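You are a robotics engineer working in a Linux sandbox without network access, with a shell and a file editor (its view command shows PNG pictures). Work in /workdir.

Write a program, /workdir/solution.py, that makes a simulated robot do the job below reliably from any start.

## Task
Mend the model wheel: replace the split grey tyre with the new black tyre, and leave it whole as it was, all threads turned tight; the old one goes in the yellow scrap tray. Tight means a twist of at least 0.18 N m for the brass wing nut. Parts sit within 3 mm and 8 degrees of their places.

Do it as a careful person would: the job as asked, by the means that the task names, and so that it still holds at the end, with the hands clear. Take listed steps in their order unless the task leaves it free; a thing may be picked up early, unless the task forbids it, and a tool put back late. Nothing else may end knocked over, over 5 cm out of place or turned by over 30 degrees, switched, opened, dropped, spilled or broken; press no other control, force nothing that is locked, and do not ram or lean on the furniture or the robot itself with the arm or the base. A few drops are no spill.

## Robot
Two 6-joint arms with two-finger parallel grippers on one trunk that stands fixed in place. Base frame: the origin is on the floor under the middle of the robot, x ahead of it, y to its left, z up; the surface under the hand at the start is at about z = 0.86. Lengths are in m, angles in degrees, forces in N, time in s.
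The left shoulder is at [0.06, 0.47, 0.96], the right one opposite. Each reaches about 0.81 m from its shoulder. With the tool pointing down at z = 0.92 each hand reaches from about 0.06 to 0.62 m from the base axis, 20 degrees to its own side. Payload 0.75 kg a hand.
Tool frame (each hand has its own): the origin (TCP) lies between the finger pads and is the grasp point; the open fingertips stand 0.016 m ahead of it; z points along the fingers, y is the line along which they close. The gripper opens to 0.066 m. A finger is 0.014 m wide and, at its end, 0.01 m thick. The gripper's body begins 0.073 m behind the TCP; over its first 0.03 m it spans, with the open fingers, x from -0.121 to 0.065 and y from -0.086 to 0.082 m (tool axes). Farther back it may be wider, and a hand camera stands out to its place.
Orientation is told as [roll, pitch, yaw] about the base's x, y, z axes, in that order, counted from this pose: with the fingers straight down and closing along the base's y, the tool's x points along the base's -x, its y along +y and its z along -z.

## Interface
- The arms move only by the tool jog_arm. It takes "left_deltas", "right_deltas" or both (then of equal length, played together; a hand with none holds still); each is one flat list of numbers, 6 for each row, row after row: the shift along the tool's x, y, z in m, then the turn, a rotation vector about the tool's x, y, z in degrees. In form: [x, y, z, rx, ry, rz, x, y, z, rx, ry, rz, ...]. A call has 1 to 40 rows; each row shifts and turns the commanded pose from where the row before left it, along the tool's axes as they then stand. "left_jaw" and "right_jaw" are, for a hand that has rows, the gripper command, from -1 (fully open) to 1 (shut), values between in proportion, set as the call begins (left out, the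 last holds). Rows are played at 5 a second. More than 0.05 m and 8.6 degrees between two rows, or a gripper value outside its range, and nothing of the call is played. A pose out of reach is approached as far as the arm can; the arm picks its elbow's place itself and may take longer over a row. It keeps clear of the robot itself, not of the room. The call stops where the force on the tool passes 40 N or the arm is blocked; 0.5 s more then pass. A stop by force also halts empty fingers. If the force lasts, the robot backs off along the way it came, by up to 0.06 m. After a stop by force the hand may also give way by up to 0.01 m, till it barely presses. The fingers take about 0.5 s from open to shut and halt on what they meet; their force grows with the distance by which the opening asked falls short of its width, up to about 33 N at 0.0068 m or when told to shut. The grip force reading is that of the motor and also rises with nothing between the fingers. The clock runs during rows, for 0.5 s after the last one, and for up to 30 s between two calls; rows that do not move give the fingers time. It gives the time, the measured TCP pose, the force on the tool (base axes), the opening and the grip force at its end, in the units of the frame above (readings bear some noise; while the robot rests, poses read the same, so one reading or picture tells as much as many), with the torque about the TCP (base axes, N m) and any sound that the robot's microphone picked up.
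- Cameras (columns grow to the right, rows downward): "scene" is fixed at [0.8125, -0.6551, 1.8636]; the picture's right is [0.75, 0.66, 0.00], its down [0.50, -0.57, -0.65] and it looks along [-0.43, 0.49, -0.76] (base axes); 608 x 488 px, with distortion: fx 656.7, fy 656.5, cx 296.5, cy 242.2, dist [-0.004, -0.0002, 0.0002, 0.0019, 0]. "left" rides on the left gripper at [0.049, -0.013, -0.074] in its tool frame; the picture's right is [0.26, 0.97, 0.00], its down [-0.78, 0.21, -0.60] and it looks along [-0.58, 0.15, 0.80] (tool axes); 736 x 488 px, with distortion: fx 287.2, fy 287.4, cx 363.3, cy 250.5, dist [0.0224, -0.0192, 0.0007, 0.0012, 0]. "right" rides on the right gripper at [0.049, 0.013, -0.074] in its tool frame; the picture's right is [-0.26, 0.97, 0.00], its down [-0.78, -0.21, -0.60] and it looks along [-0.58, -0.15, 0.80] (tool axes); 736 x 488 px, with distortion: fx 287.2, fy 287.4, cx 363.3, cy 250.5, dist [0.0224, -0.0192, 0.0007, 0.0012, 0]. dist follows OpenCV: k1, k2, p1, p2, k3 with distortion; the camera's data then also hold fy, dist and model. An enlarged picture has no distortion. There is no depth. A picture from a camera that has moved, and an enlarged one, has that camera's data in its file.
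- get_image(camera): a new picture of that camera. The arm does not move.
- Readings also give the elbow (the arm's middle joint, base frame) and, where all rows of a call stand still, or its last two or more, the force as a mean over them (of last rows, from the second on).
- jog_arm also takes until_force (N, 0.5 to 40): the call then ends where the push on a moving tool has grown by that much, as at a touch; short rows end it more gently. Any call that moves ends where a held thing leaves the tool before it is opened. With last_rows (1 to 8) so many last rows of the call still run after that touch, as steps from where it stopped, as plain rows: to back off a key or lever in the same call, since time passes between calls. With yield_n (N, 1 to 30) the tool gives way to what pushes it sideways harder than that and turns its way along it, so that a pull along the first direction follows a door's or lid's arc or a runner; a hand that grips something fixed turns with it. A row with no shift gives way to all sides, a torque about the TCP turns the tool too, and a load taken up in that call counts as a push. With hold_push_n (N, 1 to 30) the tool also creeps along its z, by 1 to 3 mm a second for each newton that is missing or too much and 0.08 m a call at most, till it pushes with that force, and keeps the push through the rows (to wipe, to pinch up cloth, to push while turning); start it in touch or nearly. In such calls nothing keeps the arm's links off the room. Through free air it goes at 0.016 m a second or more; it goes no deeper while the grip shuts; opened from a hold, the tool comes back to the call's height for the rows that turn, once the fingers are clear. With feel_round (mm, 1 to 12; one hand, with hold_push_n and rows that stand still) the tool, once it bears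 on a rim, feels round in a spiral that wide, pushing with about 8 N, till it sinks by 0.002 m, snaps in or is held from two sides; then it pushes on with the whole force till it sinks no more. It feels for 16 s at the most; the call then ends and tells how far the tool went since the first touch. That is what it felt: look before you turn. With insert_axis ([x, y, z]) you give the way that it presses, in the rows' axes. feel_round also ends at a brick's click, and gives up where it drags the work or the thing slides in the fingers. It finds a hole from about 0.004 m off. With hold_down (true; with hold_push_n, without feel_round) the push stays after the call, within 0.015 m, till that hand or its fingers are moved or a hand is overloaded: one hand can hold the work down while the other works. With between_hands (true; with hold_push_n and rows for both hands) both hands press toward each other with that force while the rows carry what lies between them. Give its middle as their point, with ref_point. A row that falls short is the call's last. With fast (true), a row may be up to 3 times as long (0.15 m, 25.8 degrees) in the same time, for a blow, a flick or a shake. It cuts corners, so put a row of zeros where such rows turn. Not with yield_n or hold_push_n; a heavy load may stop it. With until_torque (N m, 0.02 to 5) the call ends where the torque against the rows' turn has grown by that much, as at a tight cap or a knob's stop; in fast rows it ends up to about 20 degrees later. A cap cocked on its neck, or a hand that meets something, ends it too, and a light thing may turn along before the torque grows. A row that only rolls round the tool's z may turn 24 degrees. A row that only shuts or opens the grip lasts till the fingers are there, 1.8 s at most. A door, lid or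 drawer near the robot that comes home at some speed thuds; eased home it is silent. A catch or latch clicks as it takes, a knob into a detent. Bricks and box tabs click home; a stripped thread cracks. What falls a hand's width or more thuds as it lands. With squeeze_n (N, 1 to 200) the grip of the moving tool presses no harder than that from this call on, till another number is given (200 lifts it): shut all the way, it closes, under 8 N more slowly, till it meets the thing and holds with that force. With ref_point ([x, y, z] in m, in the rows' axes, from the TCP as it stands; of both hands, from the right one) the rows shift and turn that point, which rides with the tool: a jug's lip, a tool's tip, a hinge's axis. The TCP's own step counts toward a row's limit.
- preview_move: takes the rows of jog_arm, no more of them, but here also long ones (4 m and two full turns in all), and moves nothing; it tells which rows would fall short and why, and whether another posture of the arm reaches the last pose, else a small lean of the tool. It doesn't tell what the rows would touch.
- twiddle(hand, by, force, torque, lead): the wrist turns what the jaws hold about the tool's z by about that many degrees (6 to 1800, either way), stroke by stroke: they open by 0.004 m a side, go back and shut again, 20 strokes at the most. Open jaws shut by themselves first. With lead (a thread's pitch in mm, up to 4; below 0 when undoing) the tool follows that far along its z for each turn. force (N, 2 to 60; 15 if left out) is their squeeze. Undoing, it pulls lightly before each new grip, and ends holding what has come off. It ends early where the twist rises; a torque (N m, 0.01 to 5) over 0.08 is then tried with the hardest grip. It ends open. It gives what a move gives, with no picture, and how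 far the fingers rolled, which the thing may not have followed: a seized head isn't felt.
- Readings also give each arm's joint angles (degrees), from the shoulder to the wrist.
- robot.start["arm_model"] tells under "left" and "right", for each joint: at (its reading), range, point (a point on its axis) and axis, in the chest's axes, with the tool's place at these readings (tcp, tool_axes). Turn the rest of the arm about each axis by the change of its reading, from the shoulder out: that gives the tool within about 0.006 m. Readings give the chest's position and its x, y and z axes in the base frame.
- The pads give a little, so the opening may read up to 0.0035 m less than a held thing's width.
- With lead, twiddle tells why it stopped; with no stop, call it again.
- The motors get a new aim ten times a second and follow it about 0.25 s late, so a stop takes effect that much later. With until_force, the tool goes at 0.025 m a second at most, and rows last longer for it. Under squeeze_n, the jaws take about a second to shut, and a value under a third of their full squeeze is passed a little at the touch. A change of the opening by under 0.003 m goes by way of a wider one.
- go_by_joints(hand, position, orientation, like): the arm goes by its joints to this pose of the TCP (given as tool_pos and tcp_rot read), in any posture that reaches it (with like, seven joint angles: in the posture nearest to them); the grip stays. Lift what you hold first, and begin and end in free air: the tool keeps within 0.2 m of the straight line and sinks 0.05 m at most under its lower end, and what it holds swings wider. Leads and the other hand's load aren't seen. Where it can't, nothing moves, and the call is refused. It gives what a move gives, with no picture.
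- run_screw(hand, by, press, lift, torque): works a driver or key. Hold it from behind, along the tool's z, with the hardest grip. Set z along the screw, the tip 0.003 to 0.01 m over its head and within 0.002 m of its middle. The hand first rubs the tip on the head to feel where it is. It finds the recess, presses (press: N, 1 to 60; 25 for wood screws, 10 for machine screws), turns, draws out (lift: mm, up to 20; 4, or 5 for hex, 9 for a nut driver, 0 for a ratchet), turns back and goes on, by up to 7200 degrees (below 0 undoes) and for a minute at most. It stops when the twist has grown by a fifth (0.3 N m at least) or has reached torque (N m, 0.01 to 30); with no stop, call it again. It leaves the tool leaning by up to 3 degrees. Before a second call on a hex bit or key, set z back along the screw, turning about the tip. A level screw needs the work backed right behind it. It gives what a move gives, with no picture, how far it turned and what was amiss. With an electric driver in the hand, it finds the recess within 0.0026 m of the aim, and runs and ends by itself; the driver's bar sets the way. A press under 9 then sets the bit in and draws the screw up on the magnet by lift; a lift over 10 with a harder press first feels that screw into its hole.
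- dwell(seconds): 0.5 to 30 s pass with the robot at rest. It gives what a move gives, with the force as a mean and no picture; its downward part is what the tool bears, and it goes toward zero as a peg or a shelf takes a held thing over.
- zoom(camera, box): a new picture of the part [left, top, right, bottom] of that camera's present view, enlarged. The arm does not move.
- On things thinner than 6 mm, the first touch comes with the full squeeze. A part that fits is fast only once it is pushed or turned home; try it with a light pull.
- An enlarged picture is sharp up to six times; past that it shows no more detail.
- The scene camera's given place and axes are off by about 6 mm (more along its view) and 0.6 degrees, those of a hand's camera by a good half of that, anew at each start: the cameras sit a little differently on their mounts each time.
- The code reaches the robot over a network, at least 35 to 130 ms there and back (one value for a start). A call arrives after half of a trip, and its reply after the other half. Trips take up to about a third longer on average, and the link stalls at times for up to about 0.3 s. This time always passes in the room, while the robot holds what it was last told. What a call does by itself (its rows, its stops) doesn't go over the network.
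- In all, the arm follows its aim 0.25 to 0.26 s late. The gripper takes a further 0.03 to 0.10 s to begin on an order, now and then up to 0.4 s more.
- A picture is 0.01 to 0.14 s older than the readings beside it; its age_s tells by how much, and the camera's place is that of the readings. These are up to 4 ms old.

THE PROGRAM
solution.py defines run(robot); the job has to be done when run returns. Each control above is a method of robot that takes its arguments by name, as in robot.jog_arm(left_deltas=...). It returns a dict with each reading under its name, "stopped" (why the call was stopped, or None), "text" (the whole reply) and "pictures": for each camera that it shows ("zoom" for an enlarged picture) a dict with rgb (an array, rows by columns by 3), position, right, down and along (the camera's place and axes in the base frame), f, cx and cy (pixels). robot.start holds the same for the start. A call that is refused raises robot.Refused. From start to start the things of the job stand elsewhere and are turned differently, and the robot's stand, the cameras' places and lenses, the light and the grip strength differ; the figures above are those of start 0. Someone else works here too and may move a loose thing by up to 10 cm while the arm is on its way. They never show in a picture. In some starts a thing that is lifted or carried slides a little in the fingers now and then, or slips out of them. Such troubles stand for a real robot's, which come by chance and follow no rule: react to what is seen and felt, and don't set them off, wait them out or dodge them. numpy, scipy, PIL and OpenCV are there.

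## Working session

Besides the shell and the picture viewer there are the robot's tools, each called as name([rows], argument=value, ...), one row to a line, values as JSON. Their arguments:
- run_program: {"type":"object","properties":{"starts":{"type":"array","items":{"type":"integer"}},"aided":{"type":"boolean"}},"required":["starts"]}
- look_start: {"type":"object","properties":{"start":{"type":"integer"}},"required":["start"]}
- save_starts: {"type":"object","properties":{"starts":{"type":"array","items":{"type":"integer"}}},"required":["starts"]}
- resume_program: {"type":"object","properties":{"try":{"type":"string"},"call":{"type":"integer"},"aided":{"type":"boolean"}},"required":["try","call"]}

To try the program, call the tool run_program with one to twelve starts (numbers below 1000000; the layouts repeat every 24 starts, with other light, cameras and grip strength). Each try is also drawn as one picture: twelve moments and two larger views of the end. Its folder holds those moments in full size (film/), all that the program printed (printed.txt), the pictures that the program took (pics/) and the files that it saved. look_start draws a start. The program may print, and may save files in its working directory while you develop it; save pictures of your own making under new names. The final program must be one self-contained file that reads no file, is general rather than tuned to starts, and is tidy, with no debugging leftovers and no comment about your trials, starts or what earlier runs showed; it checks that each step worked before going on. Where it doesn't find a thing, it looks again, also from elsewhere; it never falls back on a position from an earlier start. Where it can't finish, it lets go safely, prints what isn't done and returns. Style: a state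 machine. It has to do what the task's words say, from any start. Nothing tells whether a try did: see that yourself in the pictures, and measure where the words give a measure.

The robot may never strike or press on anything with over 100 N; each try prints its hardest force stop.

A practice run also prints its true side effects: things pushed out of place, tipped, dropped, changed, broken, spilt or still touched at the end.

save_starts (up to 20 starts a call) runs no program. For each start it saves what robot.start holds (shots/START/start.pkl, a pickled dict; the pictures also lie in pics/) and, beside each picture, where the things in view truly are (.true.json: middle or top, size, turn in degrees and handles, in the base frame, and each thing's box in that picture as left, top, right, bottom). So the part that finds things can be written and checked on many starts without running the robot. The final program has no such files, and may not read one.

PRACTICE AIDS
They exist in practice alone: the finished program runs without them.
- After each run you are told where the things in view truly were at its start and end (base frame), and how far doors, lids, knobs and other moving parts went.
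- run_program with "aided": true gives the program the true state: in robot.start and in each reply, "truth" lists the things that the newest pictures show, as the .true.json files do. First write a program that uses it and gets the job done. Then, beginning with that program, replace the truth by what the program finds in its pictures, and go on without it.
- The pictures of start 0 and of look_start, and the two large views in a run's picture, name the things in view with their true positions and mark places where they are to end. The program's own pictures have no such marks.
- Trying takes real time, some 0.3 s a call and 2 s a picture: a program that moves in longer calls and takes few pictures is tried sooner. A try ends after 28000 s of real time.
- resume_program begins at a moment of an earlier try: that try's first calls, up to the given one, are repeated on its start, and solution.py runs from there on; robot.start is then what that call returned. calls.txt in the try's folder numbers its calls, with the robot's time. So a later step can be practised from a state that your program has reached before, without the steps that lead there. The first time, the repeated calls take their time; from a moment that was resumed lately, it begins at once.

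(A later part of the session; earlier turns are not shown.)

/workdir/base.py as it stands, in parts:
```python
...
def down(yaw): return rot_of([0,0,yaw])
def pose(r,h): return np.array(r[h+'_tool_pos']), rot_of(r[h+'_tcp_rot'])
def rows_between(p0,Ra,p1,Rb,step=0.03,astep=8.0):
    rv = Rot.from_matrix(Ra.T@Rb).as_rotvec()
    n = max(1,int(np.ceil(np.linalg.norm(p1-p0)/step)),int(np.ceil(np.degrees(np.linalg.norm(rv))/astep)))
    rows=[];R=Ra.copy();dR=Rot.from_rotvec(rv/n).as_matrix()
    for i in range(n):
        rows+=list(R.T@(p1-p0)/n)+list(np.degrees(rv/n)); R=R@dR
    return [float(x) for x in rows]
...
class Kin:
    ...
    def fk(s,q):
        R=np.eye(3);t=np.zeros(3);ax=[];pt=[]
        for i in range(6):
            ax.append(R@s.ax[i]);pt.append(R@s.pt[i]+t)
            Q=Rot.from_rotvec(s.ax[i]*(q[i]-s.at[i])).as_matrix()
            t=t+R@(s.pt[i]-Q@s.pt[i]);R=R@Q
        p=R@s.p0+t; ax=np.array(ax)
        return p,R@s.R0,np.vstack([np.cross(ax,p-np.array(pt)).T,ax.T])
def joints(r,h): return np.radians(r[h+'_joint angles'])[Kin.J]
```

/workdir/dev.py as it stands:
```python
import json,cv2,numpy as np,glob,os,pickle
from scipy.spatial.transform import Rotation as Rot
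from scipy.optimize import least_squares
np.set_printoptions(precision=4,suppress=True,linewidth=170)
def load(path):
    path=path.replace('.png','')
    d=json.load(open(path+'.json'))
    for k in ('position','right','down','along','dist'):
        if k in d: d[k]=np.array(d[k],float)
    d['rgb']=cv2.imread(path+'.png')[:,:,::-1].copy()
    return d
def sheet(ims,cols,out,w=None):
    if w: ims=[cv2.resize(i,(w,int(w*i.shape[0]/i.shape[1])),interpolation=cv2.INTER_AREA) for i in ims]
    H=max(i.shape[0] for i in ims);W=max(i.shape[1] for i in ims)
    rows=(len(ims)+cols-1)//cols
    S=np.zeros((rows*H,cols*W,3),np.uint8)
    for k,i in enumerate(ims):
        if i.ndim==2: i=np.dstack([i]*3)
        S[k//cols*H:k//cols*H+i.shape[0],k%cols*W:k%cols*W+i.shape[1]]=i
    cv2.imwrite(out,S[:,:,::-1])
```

run_program(starts=[4,9], aided=true)

```text
start 4: the program ran to its end; ended at 127 s after 105 calls; force stops 0; side effects: none; picture: runs/008_start4/film.png
truly, at the start (base frame, m): new black tyre middle [0.332, -0.074, 0.872], turned 77.0 degrees; red bead ring middle [0.4, -0.07, 0.922], turned -90.0 degrees; brass wing nut middle [0.4, -0.07, 0.935], turned -90.0 degrees; split grey tyre middle [0.4, -0.07, 0.906], turned -90.0 degrees; yellow scrap tray top [0.403, 0.079, 0.864], turned -65.0 degrees; yellow scrap tray middle [0.403, 0.079, 0.872], turned -65.0 degrees; failed grey print with shifted layers middle [0.556, -0.169, 0.867], turned 164.0 degrees; right catch of the spare battery middle [0.596, -0.05, 0.919], slid to -0.0 (shut 0.0, open 0.003); battery charger plug middle [0.65, 0.148, 0.96], turned 0.0 degrees; battery charger cord middle [0.625, 0.09, 0.874]; spare drill battery middle [0.63, -0.05, 0.918], turned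 0.0 degrees; battery charger middle [0.63, -0.07, 0.884], turned 0.0 degrees
truly, at the end (base frame, m): new black tyre middle [0.332, -0.074, 0.872], turned 77.0 degrees; red bead ring middle [0.4, -0.07, 0.922], turned -90.0 degrees; brass wing nut middle [0.4, -0.07, 0.935], turned -90.0 degrees; split grey tyre middle [0.4, -0.07, 0.906], turned -90.0 degrees; yellow scrap tray top [0.403, 0.079, 0.864], turned -65.0 degrees; yellow scrap tray middle [0.403, 0.079, 0.872], turned -65.0 degrees; right catch of the spare battery middle [0.596, -0.05, 0.919], slid to -0.0 (shut 0.0, open 0.003); failed grey print with shifted layers middle [0.556, -0.169, 0.867], turned 164.0 degrees; spare drill battery middle [0.63, -0.05, 0.918], turned 0.0 degrees; battery charger middle [0.63, -0.07, 0.884], turned 0.0 degrees; battery charger cord middle [0.625, 0.09, 0.874]; battery charger plug middle [0.65, 0.148, 0.96], turned 0.0 degrees
truly, parts that move: right catch of the spare battery slides from 0 (shut) to 3 (open) mm: -0 at the start, -0 to -0 on the way, -0 at the end
1 top [ 0.33  1.47 -3.84] [1.06 0.97 3.98] bottom [1.91 1.07 1.58] [0.59 0.91 3.46]
2 top [-0.38  2.48 -6.93] [0.77 0.65 3.13] bottom [ 0.96  2.13 -1.37] [0.37 0.77 2.79]
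4 top [-0.14  1.88 -5.25] [0.18 0.8  3.79] bottom [1.81 1.36 1.65] [0.37 0.78 3.27]
10 top [ 0.2   2.33 -6.92] [0.73 0.83 3.84] bottom [ 1.65  2.06 -0.83] [0.49 0.8  3.55]
(0.5 3.1 -5.6) (0.7 3.1 -4.3) (1.3 3.0 -2.4) (1.9 3.0 -1.7) (1.3 2.7 -2.6) (1.7 2.9 -1.0) (1.8 2.9 -0.3) (1.9 2.6 0.9) (2.3 2.6 0.5) (2.6 2.8 1.1) (2.8 2.7 2.4) (1.8 2.6 0.6)
(-0.2 3.0 -6.8) (0.5 2.8 -4.6) (1.8 3.0 -2.7) (2.3 3.0 -1.3) (1.8 2.7 -2.5) (2.4 2.7 -0.8) (1.4 2.8 -2.8) (2.2 2.8 -1.5) (2.3 2.7 -0.6) (1.7 2.8 -1.1) (2.5 2.7 -0.1) (1.9 2.6 -0.6)
(0.8 1.9 -4.9) (1.0 1.0 -2.8) (0.9 0.8 -0.7) (2.0 0.8 0.7) (1.9 0.8 0.5) (1.8 0.6 0.5) (1.7 0.8 0.2) (2.1 0.9 1.7) (1.4 0.7 0.2) (2.0 0.8 1.7) (1.8 0.9 1.5) (2.3 0.9 3.3)

start 9: the program ran to its end; ended at 127 s after 105 calls; force stops 0; side effects: none; picture: runs/008_start9/film.png
truly, at the start (base frame, m): new black tyre middle [0.459, -0.179, 0.872], turned -6.0 degrees; red bead ring middle [0.4, 0.03, 0.922], turned -90.0 degrees; brass wing nut middle [0.4, 0.03, 0.935], turned -90.0 degrees; split grey tyre middle [0.4, 0.03, 0.906], turned -90.0 degrees; yellow scrap tray top [0.398, 0.171, 0.864], turned -76.0 degrees; yellow scrap tray middle [0.398, 0.171, 0.872], turned -76.0 degrees; failed grey print with shifted layers middle [0.556, -0.069, 0.867], turned 164.0 degrees; right catch of the spare battery middle [0.596, 0.05, 0.919], slid to -0.0 (shut 0.0, open 0.003); spare drill battery middle [0.63, 0.05, 0.918], turned 0.0 degrees; battery charger plug middle [0.65, 0.248, 0.96], turned 0.0 degrees; battery charger cord middle [0.625, 0.19, 0.874]; battery charger middle [0.63, 0.03, 0.884], turned 0.0 degrees
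truly, at the end (base frame, m): new black tyre middle [0.459, -0.179, 0.872], turned -6.0 degrees; red bead ring middle [0.4, 0.03, 0.922], turned -90.0 degrees; brass wing nut middle [0.4, 0.03, 0.935], turned -90.0 degrees; split grey tyre middle [0.4, 0.03, 0.906], turned -90.0 degrees; yellow scrap tray top [0.398, 0.171, 0.864], turned -76.0 degrees; yellow scrap tray middle [0.398, 0.171, 0.872], turned -76.0 degrees; failed grey print with shifted layers middle [0.556, -0.069, 0.867], turned 164.0 degrees; right catch of the spare battery middle [0.596, 0.05, 0.919], slid to -0.0 (shut 0.0, open 0.003); spare drill battery middle [0.63, 0.05, 0.918], turned 0.0 degrees; battery charger middle [0.63, 0.03, 0.884], turned 0.0 degrees; white USB test lamp middle [0.597, -0.419, 0.864], turned 105.0 degrees; battery charger cord middle [0.625, 0.19, 0.874]; wooden backing block middle [0.65, -0.19, 0.879], turned 94.0 degrees; battery charger plug middle [0.65, 0.248, 0.96], turned 0.0 degrees
truly, parts that move: right catch of the spare battery slides from 0 (shut) to 3 (open) mm: -0 at the start, -0 to -0 on the way, -0 at the end
1 top [ 0.22  0.81 -3.82] [0.93 0.82 5.  ] bottom [ 0.82  0.69 -7.34] [0.86 0.93 3.54]
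2 top [ 0.59  1.59 -3.81] [0.82 0.82 4.92] bottom [  0.97   1.57 -10.04] [0.7  0.71 3.12]
4 top [ 0.49  1.56 -3.22] [0.75 1.1  4.26] bottom [ 0.82  1.49 -8.39] [0.92 1.11 4.59]
10 top [-0.44  2.4  -6.44] [0.37 1.01 6.06] bottom [ 0.38  2.27 -9.05] [0.44 0.95 2.86]
(0.3 3.5 0.9) (1.7 3.6 2.7) (1.4 3.5 -1.5) (1.7 3.5 0.3) (0.7 2.6 -5.9) (0.5 2.4 -8.0) (0.9 2.3 -7.9) (1.1 2.6 -7.0) (0.1 2.3 -11.2) (0.7 2.3 -9.3) (0.6 2.4 -9.1) (0.7 2.5 -9.7)
(-1.0 4.0 -4.2) (-0.7 4.0 -2.2) (0.9 3.9 -0.2) (1.0 3.8 -2.5) (1.4 3.8 -1.0) (1.1 3.9 -4.9) (0.8 3.7 -6.4) (0.9 3.9 -6.0) (1.0 3.8 -4.0) (1.0 3.5 -5.8) (1.2 3.6 -6.2) (1.1 3.4 -7.2)
(0.2 2.2 0.1) (0.9 2.2 0.2) (1.0 2.1 -1.9) (0.4 2.3 -5.5) (0.2 2.4 -7.7) (0.2 2.4 -5.9) (1.3 2.3 -5.3) (0.4 2.2 -8.0) (0.2 2.1 -8.7) (0.6 2.2 -8.4) (0.3 2.0 -9.5) (0.7 2.1 -8.0)
```

```bash
cd /workdir; cat > t7.py <<'EOF'
from dev import *
from base import *
import sys
run=sys.argv[1]
h,st,log=pickle.load(open(f'runs/{run}/log.pkl','rb'))
K=Kin(st,h)
def ik(p,R,q):
    for i in range(20):
        pf,Rf,J=K.fk(q); q=q+np.linalg.solve(J,np.r_[p-pf,Rot.from_matrix(R@Rf.T).as_rotvec()])
    return q
p,R=pose(st,h)
for i,(rows,r) in enumerate(log):
    for x in np.reshape(rows,(-1,6)):
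        p=p+R@x[:3]; R=R@Rot.from_rotvec(np.radians(x[3:])).as_matrix()
    q=joints(r,h); qc=ik(p,R,q); qm=ik(*pose(r,h),q)
    if int(sys.argv[2])<=i<int(sys.argv[3]): print(i,np.degrees(qc).round(2)[:5],np.degrees(q)[:5],np.degrees(qc-q).round(2)[:5],r[h+'_ft_force'])
EOF
python3 t7.py 008_start4 33 49;python3 t7.py 008_start4 65 92
```

```text
33 [62.14 35.7  55.23  0.04 89.1 ] [62.2 36.8 54.8  0.3 89.5] [-0.06 -1.1   0.43 -0.26 -0.4 ] [-1.6, -3.2, -2.7]
34 [62.14 35.91 58.3   0.04 85.81] [62.2 36.7 57.   0.1 86.6] [-0.06 -0.79  1.3  -0.06 -0.79] [1.8, 4.4, 1.3]
35 [61.87 36.39 53.83  0.04 89.8 ] [61.9 36.8 53.5  0.2 90.2] [-0.03 -0.41  0.33 -0.16 -0.4 ] [-3.5, -6.8, -2.1]
36 [61.87 36.55 56.99  0.04 86.48] [61.9 36.8 55.6  0.2 87.3] [-0.03 -0.25  1.39 -0.16 -0.82] [-0.5, 1.9, 2.9]
37 [61.82 35.74 54.89  0.04 89.39] [61.9 36.8 55.   0.4 89.3] [-0.08 -1.06 -0.11 -0.36  0.09] [-2.1, -2.6, -2.6]
38 [61.82 35.93 58.    0.04 86.09] [61.9 36.7 57.   0.4 86.6] [-0.08 -0.77  1.   -0.36 -0.51] [3.8, 5.2, 2.1]
39 [62.16 36.48 54.18  0.04 89.36] [62.4 36.8 53.6  0.1 89.8] [-0.24 -0.32  0.58 -0.06 -0.44] [-2.5, -5.5, -1.5]
40 [62.16 36.67 57.28  0.04 86.07] [62.4 36.8 56.   0.1 86.7] [-0.24 -0.13  1.28 -0.06 -0.63] [0.2, 0.9, 1.9]
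41 [61.78 35.84 55.04  0.04 89.14] [62.1 36.8 55.1  0.1 89.1] [-0.32 -0.96 -0.06 -0.06  0.04] [0.9, 2.0, 0.4]
42 [61.78 36.04 58.12  0.04 85.86] [62.  36.8 56.9  0.1 86.5] [-0.22 -0.76  1.22 -0.06 -0.64] [1.5, 4.6, 2.8]
43 [62.15 36.33 54.73  0.04 88.96] [62.3 36.8 54.9  0.5 88.8] [-0.15 -0.47 -0.17 -0.46  0.16] [1.4, 1.5, -0.4]
44 [62.15 36.56 57.78  0.04 85.69] [62.3 36.8 56.6  0.2 86.5] [-0.15 -0.24  1.18 -0.16 -0.81] [1.9, 2.8, 2.6]
45 [62.06 35.77 54.92  0.04 89.33] [62.1 36.8 54.4  0.3 89.8] [-0.04 -1.03  0.52 -0.26 -0.47] [-1.4, -2.6, -2.3]
46 [62.06 35.96 58.02  0.04 86.04] [62.1 36.7 57.2  0.1 86.5] [-0.04 -0.74  0.82 -0.06 -0.46] [3.1, 5.5, 1.6]
47 [61.85 36.59 53.96  0.04 89.46] [61.8 36.8 53.6  0.4 89.8] [ 0.05 -0.21  0.36 -0.36 -0.34] [-4.2, -7.8, -2.0]
48 [61.85 36.78 57.08  0.04 86.16] [61.8 36.9 55.9  0.3 86.9] [ 0.05 -0.12  1.18 -0.26 -0.74] [1.1, 1.2, 3.0]
65 [62.   36.07 53.7   0.04 90.25] [62.2 36.9 53.7  0.3 90.2] [-0.2  -0.83  0.   -0.26  0.05] [1.1, 1.3, -1.1]
66 [62.   36.07 54.08  0.04 89.86] [62.2 36.9 53.8  0.3 90.1] [-0.2  -0.83  0.28 -0.26 -0.24] [2.0, 6.0, 1.7]
67 [62.   36.08 54.46  0.04 89.48] [62.2 36.9 53.9  0.3 89.8] [-0.2  -0.82  0.56 -0.26 -0.32] [2.2, 4.6, 0.5]
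68 [62.   36.08 54.83  0.04 89.11] [62.2 36.9 53.9  0.3 89.6] [-0.2  -0.82  0.93 -0.26 -0.49] [1.6, 4.9, 2.4]
69 [62.   36.1  55.19  0.04 88.73] [62.2 36.8 54.2  0.3 89.2] [-0.2  -0.7   0.99 -0.26 -0.47] [2.9, 4.6, 1.5]
70 [62.   36.11 55.55  0.04 88.36] [62.2 36.8 54.7  0.3 88.8] [-0.2  -0.69  0.85 -0.26 -0.44] [2.1, 3.8, 1.7]
71 [62.   36.13 55.9   0.04 87.99] [62.2 36.8 54.9  0.3 88.5] [-0.2  -0.67  1.   -0.26 -0.51] [0.9, 4.6, 2.0]
72 [62.   36.15 56.25  0.04 87.62] [62.2 36.8 55.1  0.3 88.2] [-0.2  -0.65  1.15 -0.26 -0.58] [2.0, 4.1, 1.8]
73 [62.   36.17 56.59  0.04 87.26] [62.2 36.8 55.3  0.3 88. ] [-0.2  -0.63  1.29 -0.26 -0.74] [2.1, 3.1, 2.8]
74 [62.   36.2  56.93  0.04 86.9 ] [62.2 36.8 55.7  0.3 87.5] [-0.2  -0.6   1.23 -0.26 -0.6 ] [1.7, 2.9, 1.2]
75 [62.   36.23 57.26  0.04 86.54] [62.2 36.8 56.   0.3 87.1] [-0.2  -0.57  1.26 -0.26 -0.56] [1.6, 2.4, 2.1]
76 [62.   36.26 57.58  0.04 86.18] [62.2 36.8 56.1  0.3 86.9] [-0.2  -0.54  1.48 -0.26 -0.72] [1.0, 2.2, 1.8]
77 [62.   36.3  57.9   0.04 85.82] [62.2 36.8 56.8  0.3 86.4] [-0.2  -0.5   1.1  -0.26 -0.58] [1.6, 3.1, 1.5]
78 [62.   36.07 53.7   0.04 90.25] [62.3 36.9 54.   0.1 90.1] [-0.3  -0.83 -0.3  -0.06  0.15] [-0.2, -0.2, -1.4]
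79 [62.   36.07 54.08  0.04 89.86] [62.3 36.9 54.   0.1 90. ] [-0.3  -0.83  0.08 -0.06 -0.14] [1.8, 3.9, 1.2]
80 [62.   36.08 54.46  0.04 89.48] [62.3 36.9 53.9  0.1 89.8] [-0.3  -0.82  0.56 -0.06 -0.32] [0.6, 0.7, 0.1]
81 [62.   36.08 54.83  0.04 89.11] [62.3 36.8 54.   0.1 89.5] [-0.3  -0.72  0.83 -0.06 -0.39] [1.7, 3.0, 1.2]
82 [62.   36.1  55.19  0.04 88.73] [62.3 36.8 54.1  0.1 89.1] [-0.3  -0.7   1.09 -0.06 -0.37] [1.6, 4.5, 2.5]
83 [62.   36.11 55.55  0.04 88.36] [62.3 36.8 54.8  0.1 88.6] [-0.3  -0.69  0.75 -0.06 -0.24] [2.9, 4.7, 1.4]
84 [62.   36.13 55.9   0.04 87.99] [62.3 36.8 54.8  0.1 88.4] [-0.3  -0.67  1.1  -0.06 -0.41] [1.7, 4.3, 1.0]
85 [62.   36.15 56.25  0.04 87.62] [62.3 36.8 55.6  0.1 87.8] [-0.3  -0.65  0.65 -0.06 -0.18] [2.7, 5.3, 1.4]
86 [62.   36.17 56.59  0.04 87.26] [62.3 36.8 55.8  0.1 87.5] [-0.3  -0.63  0.79 -0.06 -0.24] [2.2, 5.1, 2.3]
87 [62.   36.2  56.93  0.04 86.9 ] [62.3 36.8 56.   0.1 87.2] [-0.3  -0.6   0.93 -0.06 -0.3 ] [2.9, 3.6, 1.8]
88 [62.   36.23 57.26  0.04 86.54] [62.3 36.8 56.5  0.1 86.8] [-0.3  -0.57  0.76 -0.06 -0.26] [1.2, 3.0, 1.5]
89 [62.   36.26 57.58  0.04 86.18] [62.3 36.8 56.6  0.1 86.4] [-0.3  -0.54  0.98 -0.06 -0.22] [1.9, 4.5, 1.4]
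90 [62.   36.3  57.9   0.04 85.82] [62.3 36.8 57.2  0.1 86. ] [-0.3  -0.5   0.7  -0.06 -0.18] [0.9, 4.4, 2.0]
91 [62.   36.07 53.7   0.04 90.25] [62.  36.8 53.7  0.5 90. ] [ 0.   -0.73  0.   -0.46  0.25] [-1.4, -2.8, -2.1]
```

```bash
cd /workdir; cat > body.py <<'EOF'
def run(robot):
    np.set_printoptions(suppress=True,precision=2,linewidth=200)
    r=robot.start
    T={t['name']:t for t in r['truth']}
    W=np.array(T['red bead ring']['centre'])
    h='right' if W[1]<0 else 'left'; o='left' if h=='right' else 'right'
    K=Kin(r,h); log=[]; s=1 if h=='right' else -1
    p,R=pose(r,o); r=robot.jog_arm(**{o+'_deltas':rows_between(p,R,np.array([0.33,0.40*s,1.10]),down(0))})
    sh=np.array([0.06,-0.47*s,0]); d=np.linalg.norm((W-sh)[:2]); az=s*np.radians(62)
    er=np.array([np.cos(az),np.sin(az),0]); et=np.array([-np.sin(az),np.cos(az),0]); ez=np.array([0,0,1.]); B=np.array([er,et,ez])
    C=sh+d*er+[0,0,0.955]
    def send(rows):
        nonlocal r
        r=robot.jog_arm(**{h+'_deltas':rows})
        if any('reach' in k for k in r): print('REACH')
        log.append((rows,{k:v for k,v in r.items() if k not in('pictures','truth','text')}))
    def go(p1,R1): send(rows_between(*pose(r,h),p1,R1))
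    def jstep(u,n=1):
        q=joints(r,h); dq=np.zeros(6); dq[[0,1,4]]=u
        p0,R0,_=K.fk(q); p1,R1,_=K.fk(q+dq)
        send(rows_between(p0,R0,p1,R1,step=max(np.linalg.norm(p1-p0),1e-6)/(n-0.5)))
    D=down(0)
    go(C+[0,0,0.05]-0.04*er,D); go(C,D)
    rng=np.random.default_rng(1)
    for dl,n in [([0.15,0.6,0.2],2),([0.0,0.0,0.0],2),([0.2,0.8,0.3],4)]:
      delta=np.radians(dl); print(dl,n)
      for k in range(5):
        go(C+[0,0,0.02]+B.T@rng.uniform(-0.02,0.02,3)*[1,1,0.3],D)
        tg=C+B.T@(rng.uniform(-1,1,3)*[0.002,0.002,0.004]); q0=joints(r,h); go(tg,D)
        slack=np.sign(joints(r,h)-q0)[[0,1,4]]*delta*0.5; out=[]
        for it in range(12):
            p,R=pose(r,h); e=B@(tg-p)*1000; out.append(e)
            off=np.abs(e[[1,2,0]])>[0.25,1.0,0.25]
            if not off.any(): break
            J=K.fk(joints(r,h))[2][:3][:,[0,1,4]]; dq=np.linalg.solve(J,tg-p)
            take=np.sign(dq)*delta-slack; take*=take*dq>0
            u=np.where(off,0.7*dq+take,0)
            jstep(u,n)
            moved=np.linalg.solve(J,pose(r,h)[0]-p); slack=np.clip(slack+u-moved,-delta,delta)
        print(' ',len(out),' '.join('(%.1f %.1f %.1f)'%tuple(e) for e in out))
      p=pose(r,h)[0]; out=[]
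      for i in range(8):
          J=K.fk(joints(r,h))[2]; jstep(np.array([0,-0.003/J[2,1],0])); out.append(B@(pose(r,h)[0]-p)*1000)
      print('  shoulder',' '.join('(%.1f %.1f %.1f)'%tuple(e) for e in out))
      for i in range(2): jstep(np.array([0,0.012/J[2,1],0]))
    pickle.dump((h,{k:v for k,v in robot.start.items() if k!='pictures'},log),open('log.pkl','wb'))
EOF
cat base.py body.py > solution.py
```

```text
(no output)
```

run_program(starts=[9], aided=true)

```text
start 9: the program ran to its end; ended at 232 s after 226 calls; force stops 0; side effects: none; picture: runs/009_start9/film.png
truly, at the start (base frame, m): new black tyre middle [0.459, -0.179, 0.872], turned -6.0 degrees; red bead ring middle [0.4, 0.03, 0.922], turned -90.0 degrees; brass wing nut middle [0.4, 0.03, 0.935], turned -90.0 degrees; split grey tyre middle [0.4, 0.03, 0.906], turned -90.0 degrees; yellow scrap tray top [0.398, 0.171, 0.864], turned -76.0 degrees; yellow scrap tray middle [0.398, 0.171, 0.872], turned -76.0 degrees; failed grey print with shifted layers middle [0.556, -0.069, 0.867], turned 164.0 degrees; right catch of the spare battery middle [0.596, 0.05, 0.919], slid to -0.0 (shut 0.0, open 0.003); spare drill battery middle [0.63, 0.05, 0.918], turned 0.0 degrees; battery charger plug middle [0.65, 0.248, 0.96], turned 0.0 degrees; battery charger cord middle [0.625, 0.19, 0.874]; battery charger middle [0.63, 0.03, 0.884], turned 0.0 degrees
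truly, at the end (base frame, m): new black tyre middle [0.459, -0.179, 0.872], turned -6.0 degrees; red bead ring middle [0.4, 0.03, 0.922], turned -90.0 degrees; brass wing nut middle [0.4, 0.03, 0.935], turned -90.0 degrees; split grey tyre middle [0.4, 0.03, 0.906], turned -90.0 degrees; yellow scrap tray top [0.398, 0.171, 0.864], turned -76.0 degrees; yellow scrap tray middle [0.398, 0.171, 0.872], turned -76.0 degrees; failed grey print with shifted layers middle [0.556, -0.069, 0.867], turned 164.0 degrees; right catch of the spare battery middle [0.596, 0.05, 0.919], slid to -0.0 (shut 0.0, open 0.003); spare drill battery middle [0.63, 0.05, 0.918], turned 0.0 degrees; battery charger middle [0.63, 0.03, 0.884], turned 0.0 degrees; white USB test lamp middle [0.597, -0.419, 0.864], turned 105.0 degrees; battery charger cord middle [0.625, 0.19, 0.874]; wooden backing block middle [0.65, -0.19, 0.879], turned 94.0 degrees; battery charger plug middle [0.65, 0.248, 0.96], turned 0.0 degrees
truly, parts that move: right catch of the spare battery slides from 0 (shut) to 3 (open) mm: -0 at the start, -0 to -0 on the way, -0 at the end
.3 3.1) (-0.6 0.7 2.8) (0.6 0.4 2.5) (0.9 0.5 1.2) (0.3 -0.5 -1.8) (-1.2 -0.1 -3.2)
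REACH
  12 (-0.5 -1.2 13.1) (0.8 -1.5 3.0) (1.5 -0.5 -0.5) (0.7 0.1 -0.9) (0.7 0.1 -1.2) (0.5 -0.2 6.2) (-0.0 1.0 1.0) (-0.0 1.0 0.1) (-0.3 0.3 -0.2) (0.4 0.1 -1.6) (-0.4 -1.4 -3.5) (-0.2 -1.4 -2.2)
  shoulder (-1.0 -1.4 -4.7) (-1.8 -1.5 -6.9) (-2.4 -1.5 -11.3) (-2.0 -1.6 -14.2) (-0.8 -1.6 -15.5) (-0.8 -1.4 -16.6) (-1.4 -2.1 -22.8) (-0.9 -1.5 -23.1)
[0.0, 0.0, 0.0] 2
  12 (-2.3 -1.8 -9.8) (-0.0 -0.6 -3.8) (1.6 0.2 -1.6) (0.8 0.2 -1.7) (0.4 0.3 -0.5) (-0.3 0.4 -0.3) (-0.4 0.4 -0.2) (-0.4 0.4 -0.1) (-1.0 0.3 0.6) (-0.5 0.3 0.8) (-0.4 0.3 1.0) (-0.1 0.1 1.2)
  12 (3.1 -0.9 -10.1) (0.9 -1.2 -4.9) (-1.5 -1.2 -2.3) (-0.8 -0.5 0.6) (-0.8 -0.4 0.6) (-0.4 0.4 2.3) (1.2 0.3 3.9) (0.2 0.5 0.5) (-0.2 0.6 0.7) (-0.1 0.5 0.8) (-0.1 0.5 0.7) (-0.1 0.5 0.7)
  12 (-2.8 2.8 11.8) (0.0 0.3 4.6) (1.5 -0.1 2.1) (1.2 -0.3 1.1) (0.3 -0.3 -0.4) (0.2 -0.3 -0.7) (0.4 -0.3 -1.5) (0.4 -0.3 -1.9) (-1.0 -0.5 -4.1) (-0.8 -0.4 2.2) (-0.7 -0.4 2.3) (-0.4 -0.3 1.7)
  12 (5.0 -0.8 -11.1) (-0.5 -0.5 -4.3) (-2.6 -0.5 -3.2) (-0.0 0.7 0.6) (-0.1 0.7 0.5) (-1.0 0.8 0.3) (-1.0 0.8 0.3) (1.0 0.6 2.2) (1.3 0.7 0.1) (-0.4 0.4 -0.5) (-0.9 0.5 -1.1) (-0.9 -0.1 1.5)
  12 (2.6 0.2 -12.5) (0.8 -0.0 -5.6) (0.5 -0.2 0.7) (0.8 -0.3 0.3) (0.7 -0.1 -0.0) (0.3 -0.1 -0.0) (0.3 -0.1 -0.1) (-0.7 -0.1 -0.1) (-1.1 -0.2 -0.0) (-1.2 -0.2 0.1) (0.4 -0.2 1.9) (0.7 0.0 0.9)
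  shoulder (0.9 0.2 -4.5) (0.1 0.3 -4.9) (0.5 0.1 -6.5) (0.7 0.1 -8.3) (0.5 0.2 -10.9) (0.2 0.6 -14.6) (-0.5 0.7 -16.9) (-1.0 -0.2 -22.7)
[0.2, 0.8, 0.3] 4
  12 (1.7 -0.7 -16.8) (-0.2 1.7 4.1) (-1.6 0.9 3.0) (-1.5 0.6 2.9) (0.4 -0.2 4.4) (0.2 -0.4 1.2) (-0.2 1.2 -0.3) (-0.5 0.3 -0.6) (2.1 -0.0 -0.4) (1.2 -0.3 -3.9) (0.0 0.0 3.3) (-1.0 1.6 -1.4)
  3 (3.9 -1.7 -11.5) (-0.4 -0.3 -1.9) (0.0 0.1 0.2)
REACH
  10 (-1.0 0.3 7.9) (2.5 0.3 5.6) (0.5 -0.1 -1.2) (0.5 -0.2 1.6) (0.4 -0.1 -2.9) (0.4 -0.1 -2.8) (-0.7 -0.4 -1.7) (0.7 0.5 0.9) (0.2 0.3 0.8) (0.1 -0.2 1.0)
REACH
  12 (-0.1 2.3 13.7) (-0.4 -0.8 2.6) (0.6 -0.7 -1.4) (1.5 -0.9 2.3) (-0.0 0.8 -2.1) (0.2 0.6 -0.2) (0.4 -1.8 0.3) (-0.3 -1.8 0.1) (-0.0 0.8 2.6) (2.1 -0.1 0.2) (0.3 0.1 -1.9) (-0.0 -0.2 3.1)
REACH
  11 (0.2 0.1 11.6) (0.9 0.5 1.4) (1.0 0.5 -1.1) (-1.1 0.5 2.0) (0.4 0.1 -7.3) (-0.8 -0.2 1.2) (1.3 -0.6 -4.0) (-0.1 1.7 -1.6) (0.5 0.6 -1.5) (-0.3 0.5 -1.2) (-0.2 0.2 -0.8)
  shoulder (-2.3 0.3 -3.1) (-2.0 0.4 -7.1) (-3.2 0.4 -10.6) (-2.9 0.7 -13.7) (-2.8 0.6 -16.5) (-2.2 0.5 -19.6) (-1.6 0.6 -21.1) (-1.9 0.8 -23.2)
```

```bash
cd /workdir; cat > body.py <<'EOF'
def run(robot):
    r=robot.start
    T={t['name']:t for t in r['truth']}
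    W=np.array(T['red bead ring']['centre'])
    h='right' if W[1]<0 else 'left'; o='left' if h=='right' else 'right'
    log=[]; s=1 if h=='right' else -1
    p,R=pose(r,o); r=robot.jog_arm(**{o+'_deltas':rows_between(p,R,np.array([0.33,0.40*s,1.10]),down(0))})
    def go(p1,R1,**kw):
        nonlocal r
        r=robot.jog_arm(**{h+'_deltas':rows_between(*pose(r,h),p1,R1)+[0.0]*12},**kw)
    def shot(tag,box):
        z=robot.zoom(camera=h,box=box)
        log.append({'tag':tag,'r':{k:v for k,v in r.items() if k not in('pictures','truth','text')},'pic':z['pictures']['zoom']})
    go(np.array([W[0]-0.03,W[1]-0.03*s,1.01]),down(0))
    box=[215,75,515,275]
    for yaw in [0,90,180,-90]:
        go(np.array([W[0],W[1],0.972]),down(s*yaw)); go(np.array([W[0],W[1],0.972]),down(s*yaw)); shot(yaw,box)
    go(np.array([W[0]-0.04,W[1]-0.10*s,0.972]),down(0))
    for jaw in [-1,-0.2,0.6,1]:
        go(pose(r,h)[0],down(0),**{h+'_jaw':jaw}); r=robot.dwell(seconds=0.6); shot(('jaw',jaw),[215,130,515,330])
    pickle.dump((h,W,{k:v for k,v in robot.start.items() if k!='pictures'},log),open('log.pkl','wb'))
EOF
cat base.py body.py > solution.py
```

```text
(no output)
```

run_program(starts=[0,5,10,17], aided=true)

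```text
start 0: the program ran to its end; ended at 30 s after 27 calls; force stops 0; side effects: none; picture: runs/010_start0/film.png
truly, at the start (base frame, m): new black tyre middle [0.509, -0.176, 0.872], turned 136.0 degrees; red bead ring middle [0.4, -0.17, 0.922], turned -90.0 degrees; brass wing nut middle [0.4, -0.17, 0.935], turned -90.0 degrees; split grey tyre middle [0.4, -0.17, 0.906], turned -90.0 degrees; yellow scrap tray top [0.395, 0.01, 0.864], turned -81.0 degrees; yellow scrap tray middle [0.395, 0.01, 0.872], turned -81.0 degrees; failed grey print with shifted layers middle [0.556, -0.269, 0.867], turned 164.0 degrees; right catch of the spare battery middle [0.597, -0.15, 0.919], slid to -0.0 (shut 0.0, open 0.003); battery charger plug middle [0.65, 0.048, 0.96], turned 0.0 degrees; spare drill battery middle [0.63, -0.15, 0.918], turned 0.0 degrees; battery charger middle [0.63, -0.17, 0.884], turned 0.0 degrees; battery charger cord middle [0.625, -0.01, 0.874]; left catch of the spare battery middle [0.664, -0.15, 0.919], slid to -0.0 (shut 0.0, open 0.003); wooden backing block middle [0.65, -0.39, 0.879], turned 94.0 degrees
truly, at the end (base frame, m): new black tyre middle [0.509, -0.176, 0.872], turned 136.0 degrees; red bead ring middle [0.4, -0.17, 0.922], turned -90.0 degrees; brass wing nut middle [0.4, -0.17, 0.935], turned -90.0 degrees; split grey tyre middle [0.4, -0.17, 0.906], turned -90.0 degrees; yellow scrap tray top [0.395, 0.01, 0.864], turned -81.0 degrees; silver wheel rim middle [0.4, -0.17, 0.912], turned -90.0 degrees; yellow scrap tray middle [0.395, 0.01, 0.872], turned -81.0 degrees; failed grey print with shifted layers middle [0.556, -0.269, 0.867], turned 164.0 degrees; spare drill battery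 middle [0.63, -0.15, 0.918], turned 0.0 degrees; battery charger middle [0.63, -0.17, 0.884], turned 0.0 degrees; left catch of the spare battery middle [0.664, -0.15, 0.919], slid to -0.0 (shut 0.0, open 0.003); battery charger cord middle [0.625, -0.01, 0.874]; battery charger plug middle [0.65, 0.048, 0.96], turned 0.0 degrees; wooden backing block middle [0.65, -0.39, 0.879], turned 94.0 degrees; failed green print with shifted layers middle [0.765, -0.108, 0.864], turned 90.0 degrees; failed purple print with shifted layers middle [0.776, -0.062, 0.866], turned 127.0 degrees
truly, parts that move: right catch of the spare battery slides from 0 (shut) to 3 (open) mm: -0 at the start, -0 to -0 on the way, -0 at the end; left catch of the spare battery slides from 0 (shut) to 3 (open) mm: -0 at the start, -0 to -0 on the way, -0 at the end

start 5: the program ran to its end; ended at 30 s after 27 calls; force stops 0; side effects: none; picture: runs/010_start5/film.png
truly, at the start (base frame, m): new black tyre middle [0.474, 0.078, 0.872], turned -139.0 degrees; red bead ring middle [0.4, 0.08, 0.922], turned -90.0 degrees; brass wing nut middle [0.4, 0.08, 0.935], turned -90.0 degrees; split grey tyre middle [0.4, 0.08, 0.906], turned -90.0 degrees; yellow scrap tray top [0.443, -0.136, 0.864], turned 92.0 degrees; yellow scrap tray middle [0.443, -0.136, 0.872], turned 92.0 degrees; right catch of the spare battery middle [0.596, 0.1, 0.919], slid to -0.0 (shut 0.0, open 0.003); failed grey print with shifted layers middle [0.556, -0.019, 0.867], turned 164.0 degrees; battery charger plug middle [0.65, 0.298, 0.96], turned 0.0 degrees; spare drill battery middle [0.63, 0.1, 0.918], turned 0.0 degrees; battery charger cord middle [0.625, 0.24, 0.874];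 battery charger middle [0.63, 0.08, 0.884], turned 0.0 degrees; left catch of the spare battery middle [0.664, 0.1, 0.919], slid to -0.0 (shut 0.0, open 0.003); wooden backing block middle [0.65, -0.14, 0.879], turned 94.0 degrees
truly, at the end (base frame, m): new black tyre middle [0.474, 0.078, 0.872], turned -139.0 degrees; red bead ring middle [0.4, 0.08, 0.922], turned -90.0 degrees; brass wing nut middle [0.4, 0.08, 0.935], turned -90.0 degrees; split grey tyre middle [0.4, 0.08, 0.906], turned -90.0 degrees; yellow scrap tray top [0.443, -0.136, 0.864], turned 92.0 degrees; silver wheel rim middle [0.4, 0.08, 0.912], turned -90.0 degrees; right catch of the spare battery middle [0.596, 0.1, 0.919], slid to -0.0 (shut 0.0, open 0.003); failed grey print with shifted layers middle [0.556, -0.019, 0.867], turned 164.0 degrees; yellow scrap tray middle [0.443, -0.136, 0.872], turned 92.0 degrees; spare drill battery middle [0.63, 0.1, 0.918], turned 0.0 degrees; battery charger middle [0.63, 0.08, 0.884], turned 0.0 degrees; left catch of the spare battery middle [0.664, 0.1, 0.919], slid to -0.0 (shut 0.0, open 0.003); battery charger cord middle [0.625, 0.24, 0.874]; battery charger plug middle [0.65, 0.298, 0.96], turned 0.0 degrees; wooden backing block middle [0.65, -0.14, 0.879], turned 94.0 degrees; white USB test lamp middle [0.597, -0.369, 0.864], turned 105.0 degrees
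truly, parts that move: right catch of the spare battery slides from 0 (shut) to 3 (open) mm: -0 at the start, -0 to -0 on the way, -0 at the end; left catch of the spare battery slides from 0 (shut) to 3 (open) mm: -0 at the start, -0 to -0 on the way, -0 at the end

start 10: the program ran to its end; ended at 30 s after 27 calls; force stops 0; side effects: none; picture: runs/010_start10/film.png
truly, at the start (base frame, m): new black tyre middle [0.336, -0.115, 0.872], turned -154.0 degrees; red bead ring middle [0.4, 0.03, 0.922], turned -90.0 degrees; brass wing nut middle [0.4, 0.03, 0.935], turned -90.0 degrees; split grey tyre middle [0.4, 0.03, 0.906], turned -90.0 degrees; yellow scrap tray top [0.403, 0.166, 0.864], turned -69.0 degrees; yellow scrap tray middle [0.403, 0.166, 0.872], turned -69.0 degrees; right catch of the spare battery middle [0.596, 0.05, 0.919], slid to -0.0 (shut 0.0, open 0.003); failed grey print with shifted layers middle [0.556, -0.069, 0.867], turned 164.0 degrees; battery charger plug middle [0.65, 0.248, 0.96], turned 0.0 degrees; spare drill battery middle [0.63, 0.05, 0.918], turned 0.0 degrees; battery charger cord middle [0.625, 0.19, 0.874]; battery charger middle [0.63, 0.03, 0.884], turned 0.0 degrees
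truly, at the end (base frame, m): new black tyre middle [0.336, -0.115, 0.872], turned -154.0 degrees; red bead ring middle [0.4, 0.03, 0.922], turned -90.0 degrees; brass wing nut middle [0.4, 0.03, 0.935], turned -90.0 degrees; split grey tyre middle [0.4, 0.03, 0.906], turned -90.0 degrees; yellow scrap tray top [0.403, 0.166, 0.864], turned -69.0 degrees; silver wheel rim middle [0.4, 0.03, 0.912], turned -90.0 degrees; yellow scrap tray middle [0.403, 0.166, 0.872], turned -69.0 degrees; failed grey print with shifted layers middle [0.556, -0.069, 0.867], turned 164.0 degrees; right catch of the spare battery middle [0.596, 0.05, 0.919], slid to -0.0 (shut 0.0, open 0.003); spare drill battery middle [0.63, 0.05, 0.918], turned 0.0 degrees; battery charger middle [0.63, 0.03, 0.884], turned 0.0 degrees; battery charger cord middle [0.625, 0.19, 0.874]; battery charger plug middle [0.65, 0.248, 0.96], turned 0.0 degrees; wooden backing block middle [0.65, -0.19, 0.879], turned 94.0 degrees; white USB test lamp middle [0.597, -0.419, 0.864], turned 105.0 degrees; failed green print with shifted layers middle [0.765, 0.092, 0.864], turned 90.0 degrees
truly, parts that move: right catch of the spare battery slides from 0 (shut) to 3 (open) mm: -0 at the start, -0 to -0 on the way, -0 at the end

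start 17: the program ran to its end; ended at 29 s after 27 calls; force stops 0; side effects: none; picture: runs/010_start17/film.png
truly, at the start (base frame, m): new black tyre middle [0.329, -0.082, 0.872], turned 108.0 degrees; red bead ring middle [0.4, -0.07, 0.922], turned -90.0 degrees; brass wing nut middle [0.4, -0.07, 0.935], turned -90.0 degrees; split grey tyre middle [0.4, -0.07, 0.906], turned -90.0 degrees; yellow scrap tray top [0.46, 0.096, 0.864], turned -68.0 degrees; yellow scrap tray middle [0.46, 0.096, 0.872], turned -68.0 degrees; failed grey print with shifted layers middle [0.556, -0.169, 0.867], turned 164.0 degrees; spare drill battery middle [0.63, -0.05, 0.918], turned 0.0 degrees; battery charger plug middle [0.65, 0.148, 0.96], turned 0.0 degrees; battery charger middle [0.63, -0.07, 0.884], turned 0.0 degrees; battery charger cord middle [0.625, 0.09, 0.874]; wooden backing block middle [0.65, -0.29, 0.879], turned 94.0 degrees
truly, at the end (base frame, m): new black tyre middle [0.329, -0.082, 0.872], turned 108.0 degrees; red bead ring middle [0.4, -0.07, 0.922], turned -90.0 degrees; brass wing nut middle [0.4, -0.07, 0.935], turned -90.0 degrees; split grey tyre middle [0.4, -0.07, 0.906], turned -90.0 degrees; yellow scrap tray top [0.46, 0.096, 0.864], turned -68.0 degrees; silver wheel rim middle [0.4, -0.07, 0.912], turned -90.0 degrees; yellow scrap tray middle [0.46, 0.096, 0.872], turned -68.0 degrees; failed grey print with shifted layers middle [0.556, -0.169, 0.867], turned 164.0 degrees; spare drill battery middle [0.63, -0.05, 0.918], turned 0.0 degrees; battery charger middle [0.63, -0.07, 0.884], turned 0.0 degrees; battery charger cord middle [0.625, 0.09, 0.874]; battery charger plug middle [0.65, 0.148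, 0.96], turned 0.0 degrees; wooden backing block middle [0.65, -0.29, 0.879], turned 94.0 degrees; failed green print with shifted layers middle [0.765, -0.008, 0.864], turned 90.0 degrees; failed purple print with shifted layers middle [0.776, 0.038, 0.866], turned 127.0 degrees; sanding block middle [0.8, -0.12, 0.875], turned 170.0 degrees
```

```bash
cd /workdir; python3 -c "
from dev import *
ims=[]
for run in ['010_start0','010_start5']:
    h,W,st,log=pickle.load(open(f'runs/{run}/log.pkl','rb'))
    ims+=[e['pic']['rgb'] for e in log]
    print([(e['tag'],e['r'][h+'_finger_gap']) for e in log])
sheet(ims,4,'tmp/a.png',460)"
```

```text
[(0, 0.0659), (90, 0.0659), (180, 0.0659), (-90, 0.0659), (('jaw', -1), 0.0659), (('jaw', -0.2), 0.0403), (('jaw', 0.6), 0.013), (('jaw', 1), 0.0)]
[(0, 0.0659), (90, 0.0659), (180, 0.0659), (-90, 0.0659), (('jaw', -1), 0.0659), (('jaw', -0.2), 0.0398), (('jaw', 0.6), 0.0131), (('jaw', 1), 0.0001)]
```

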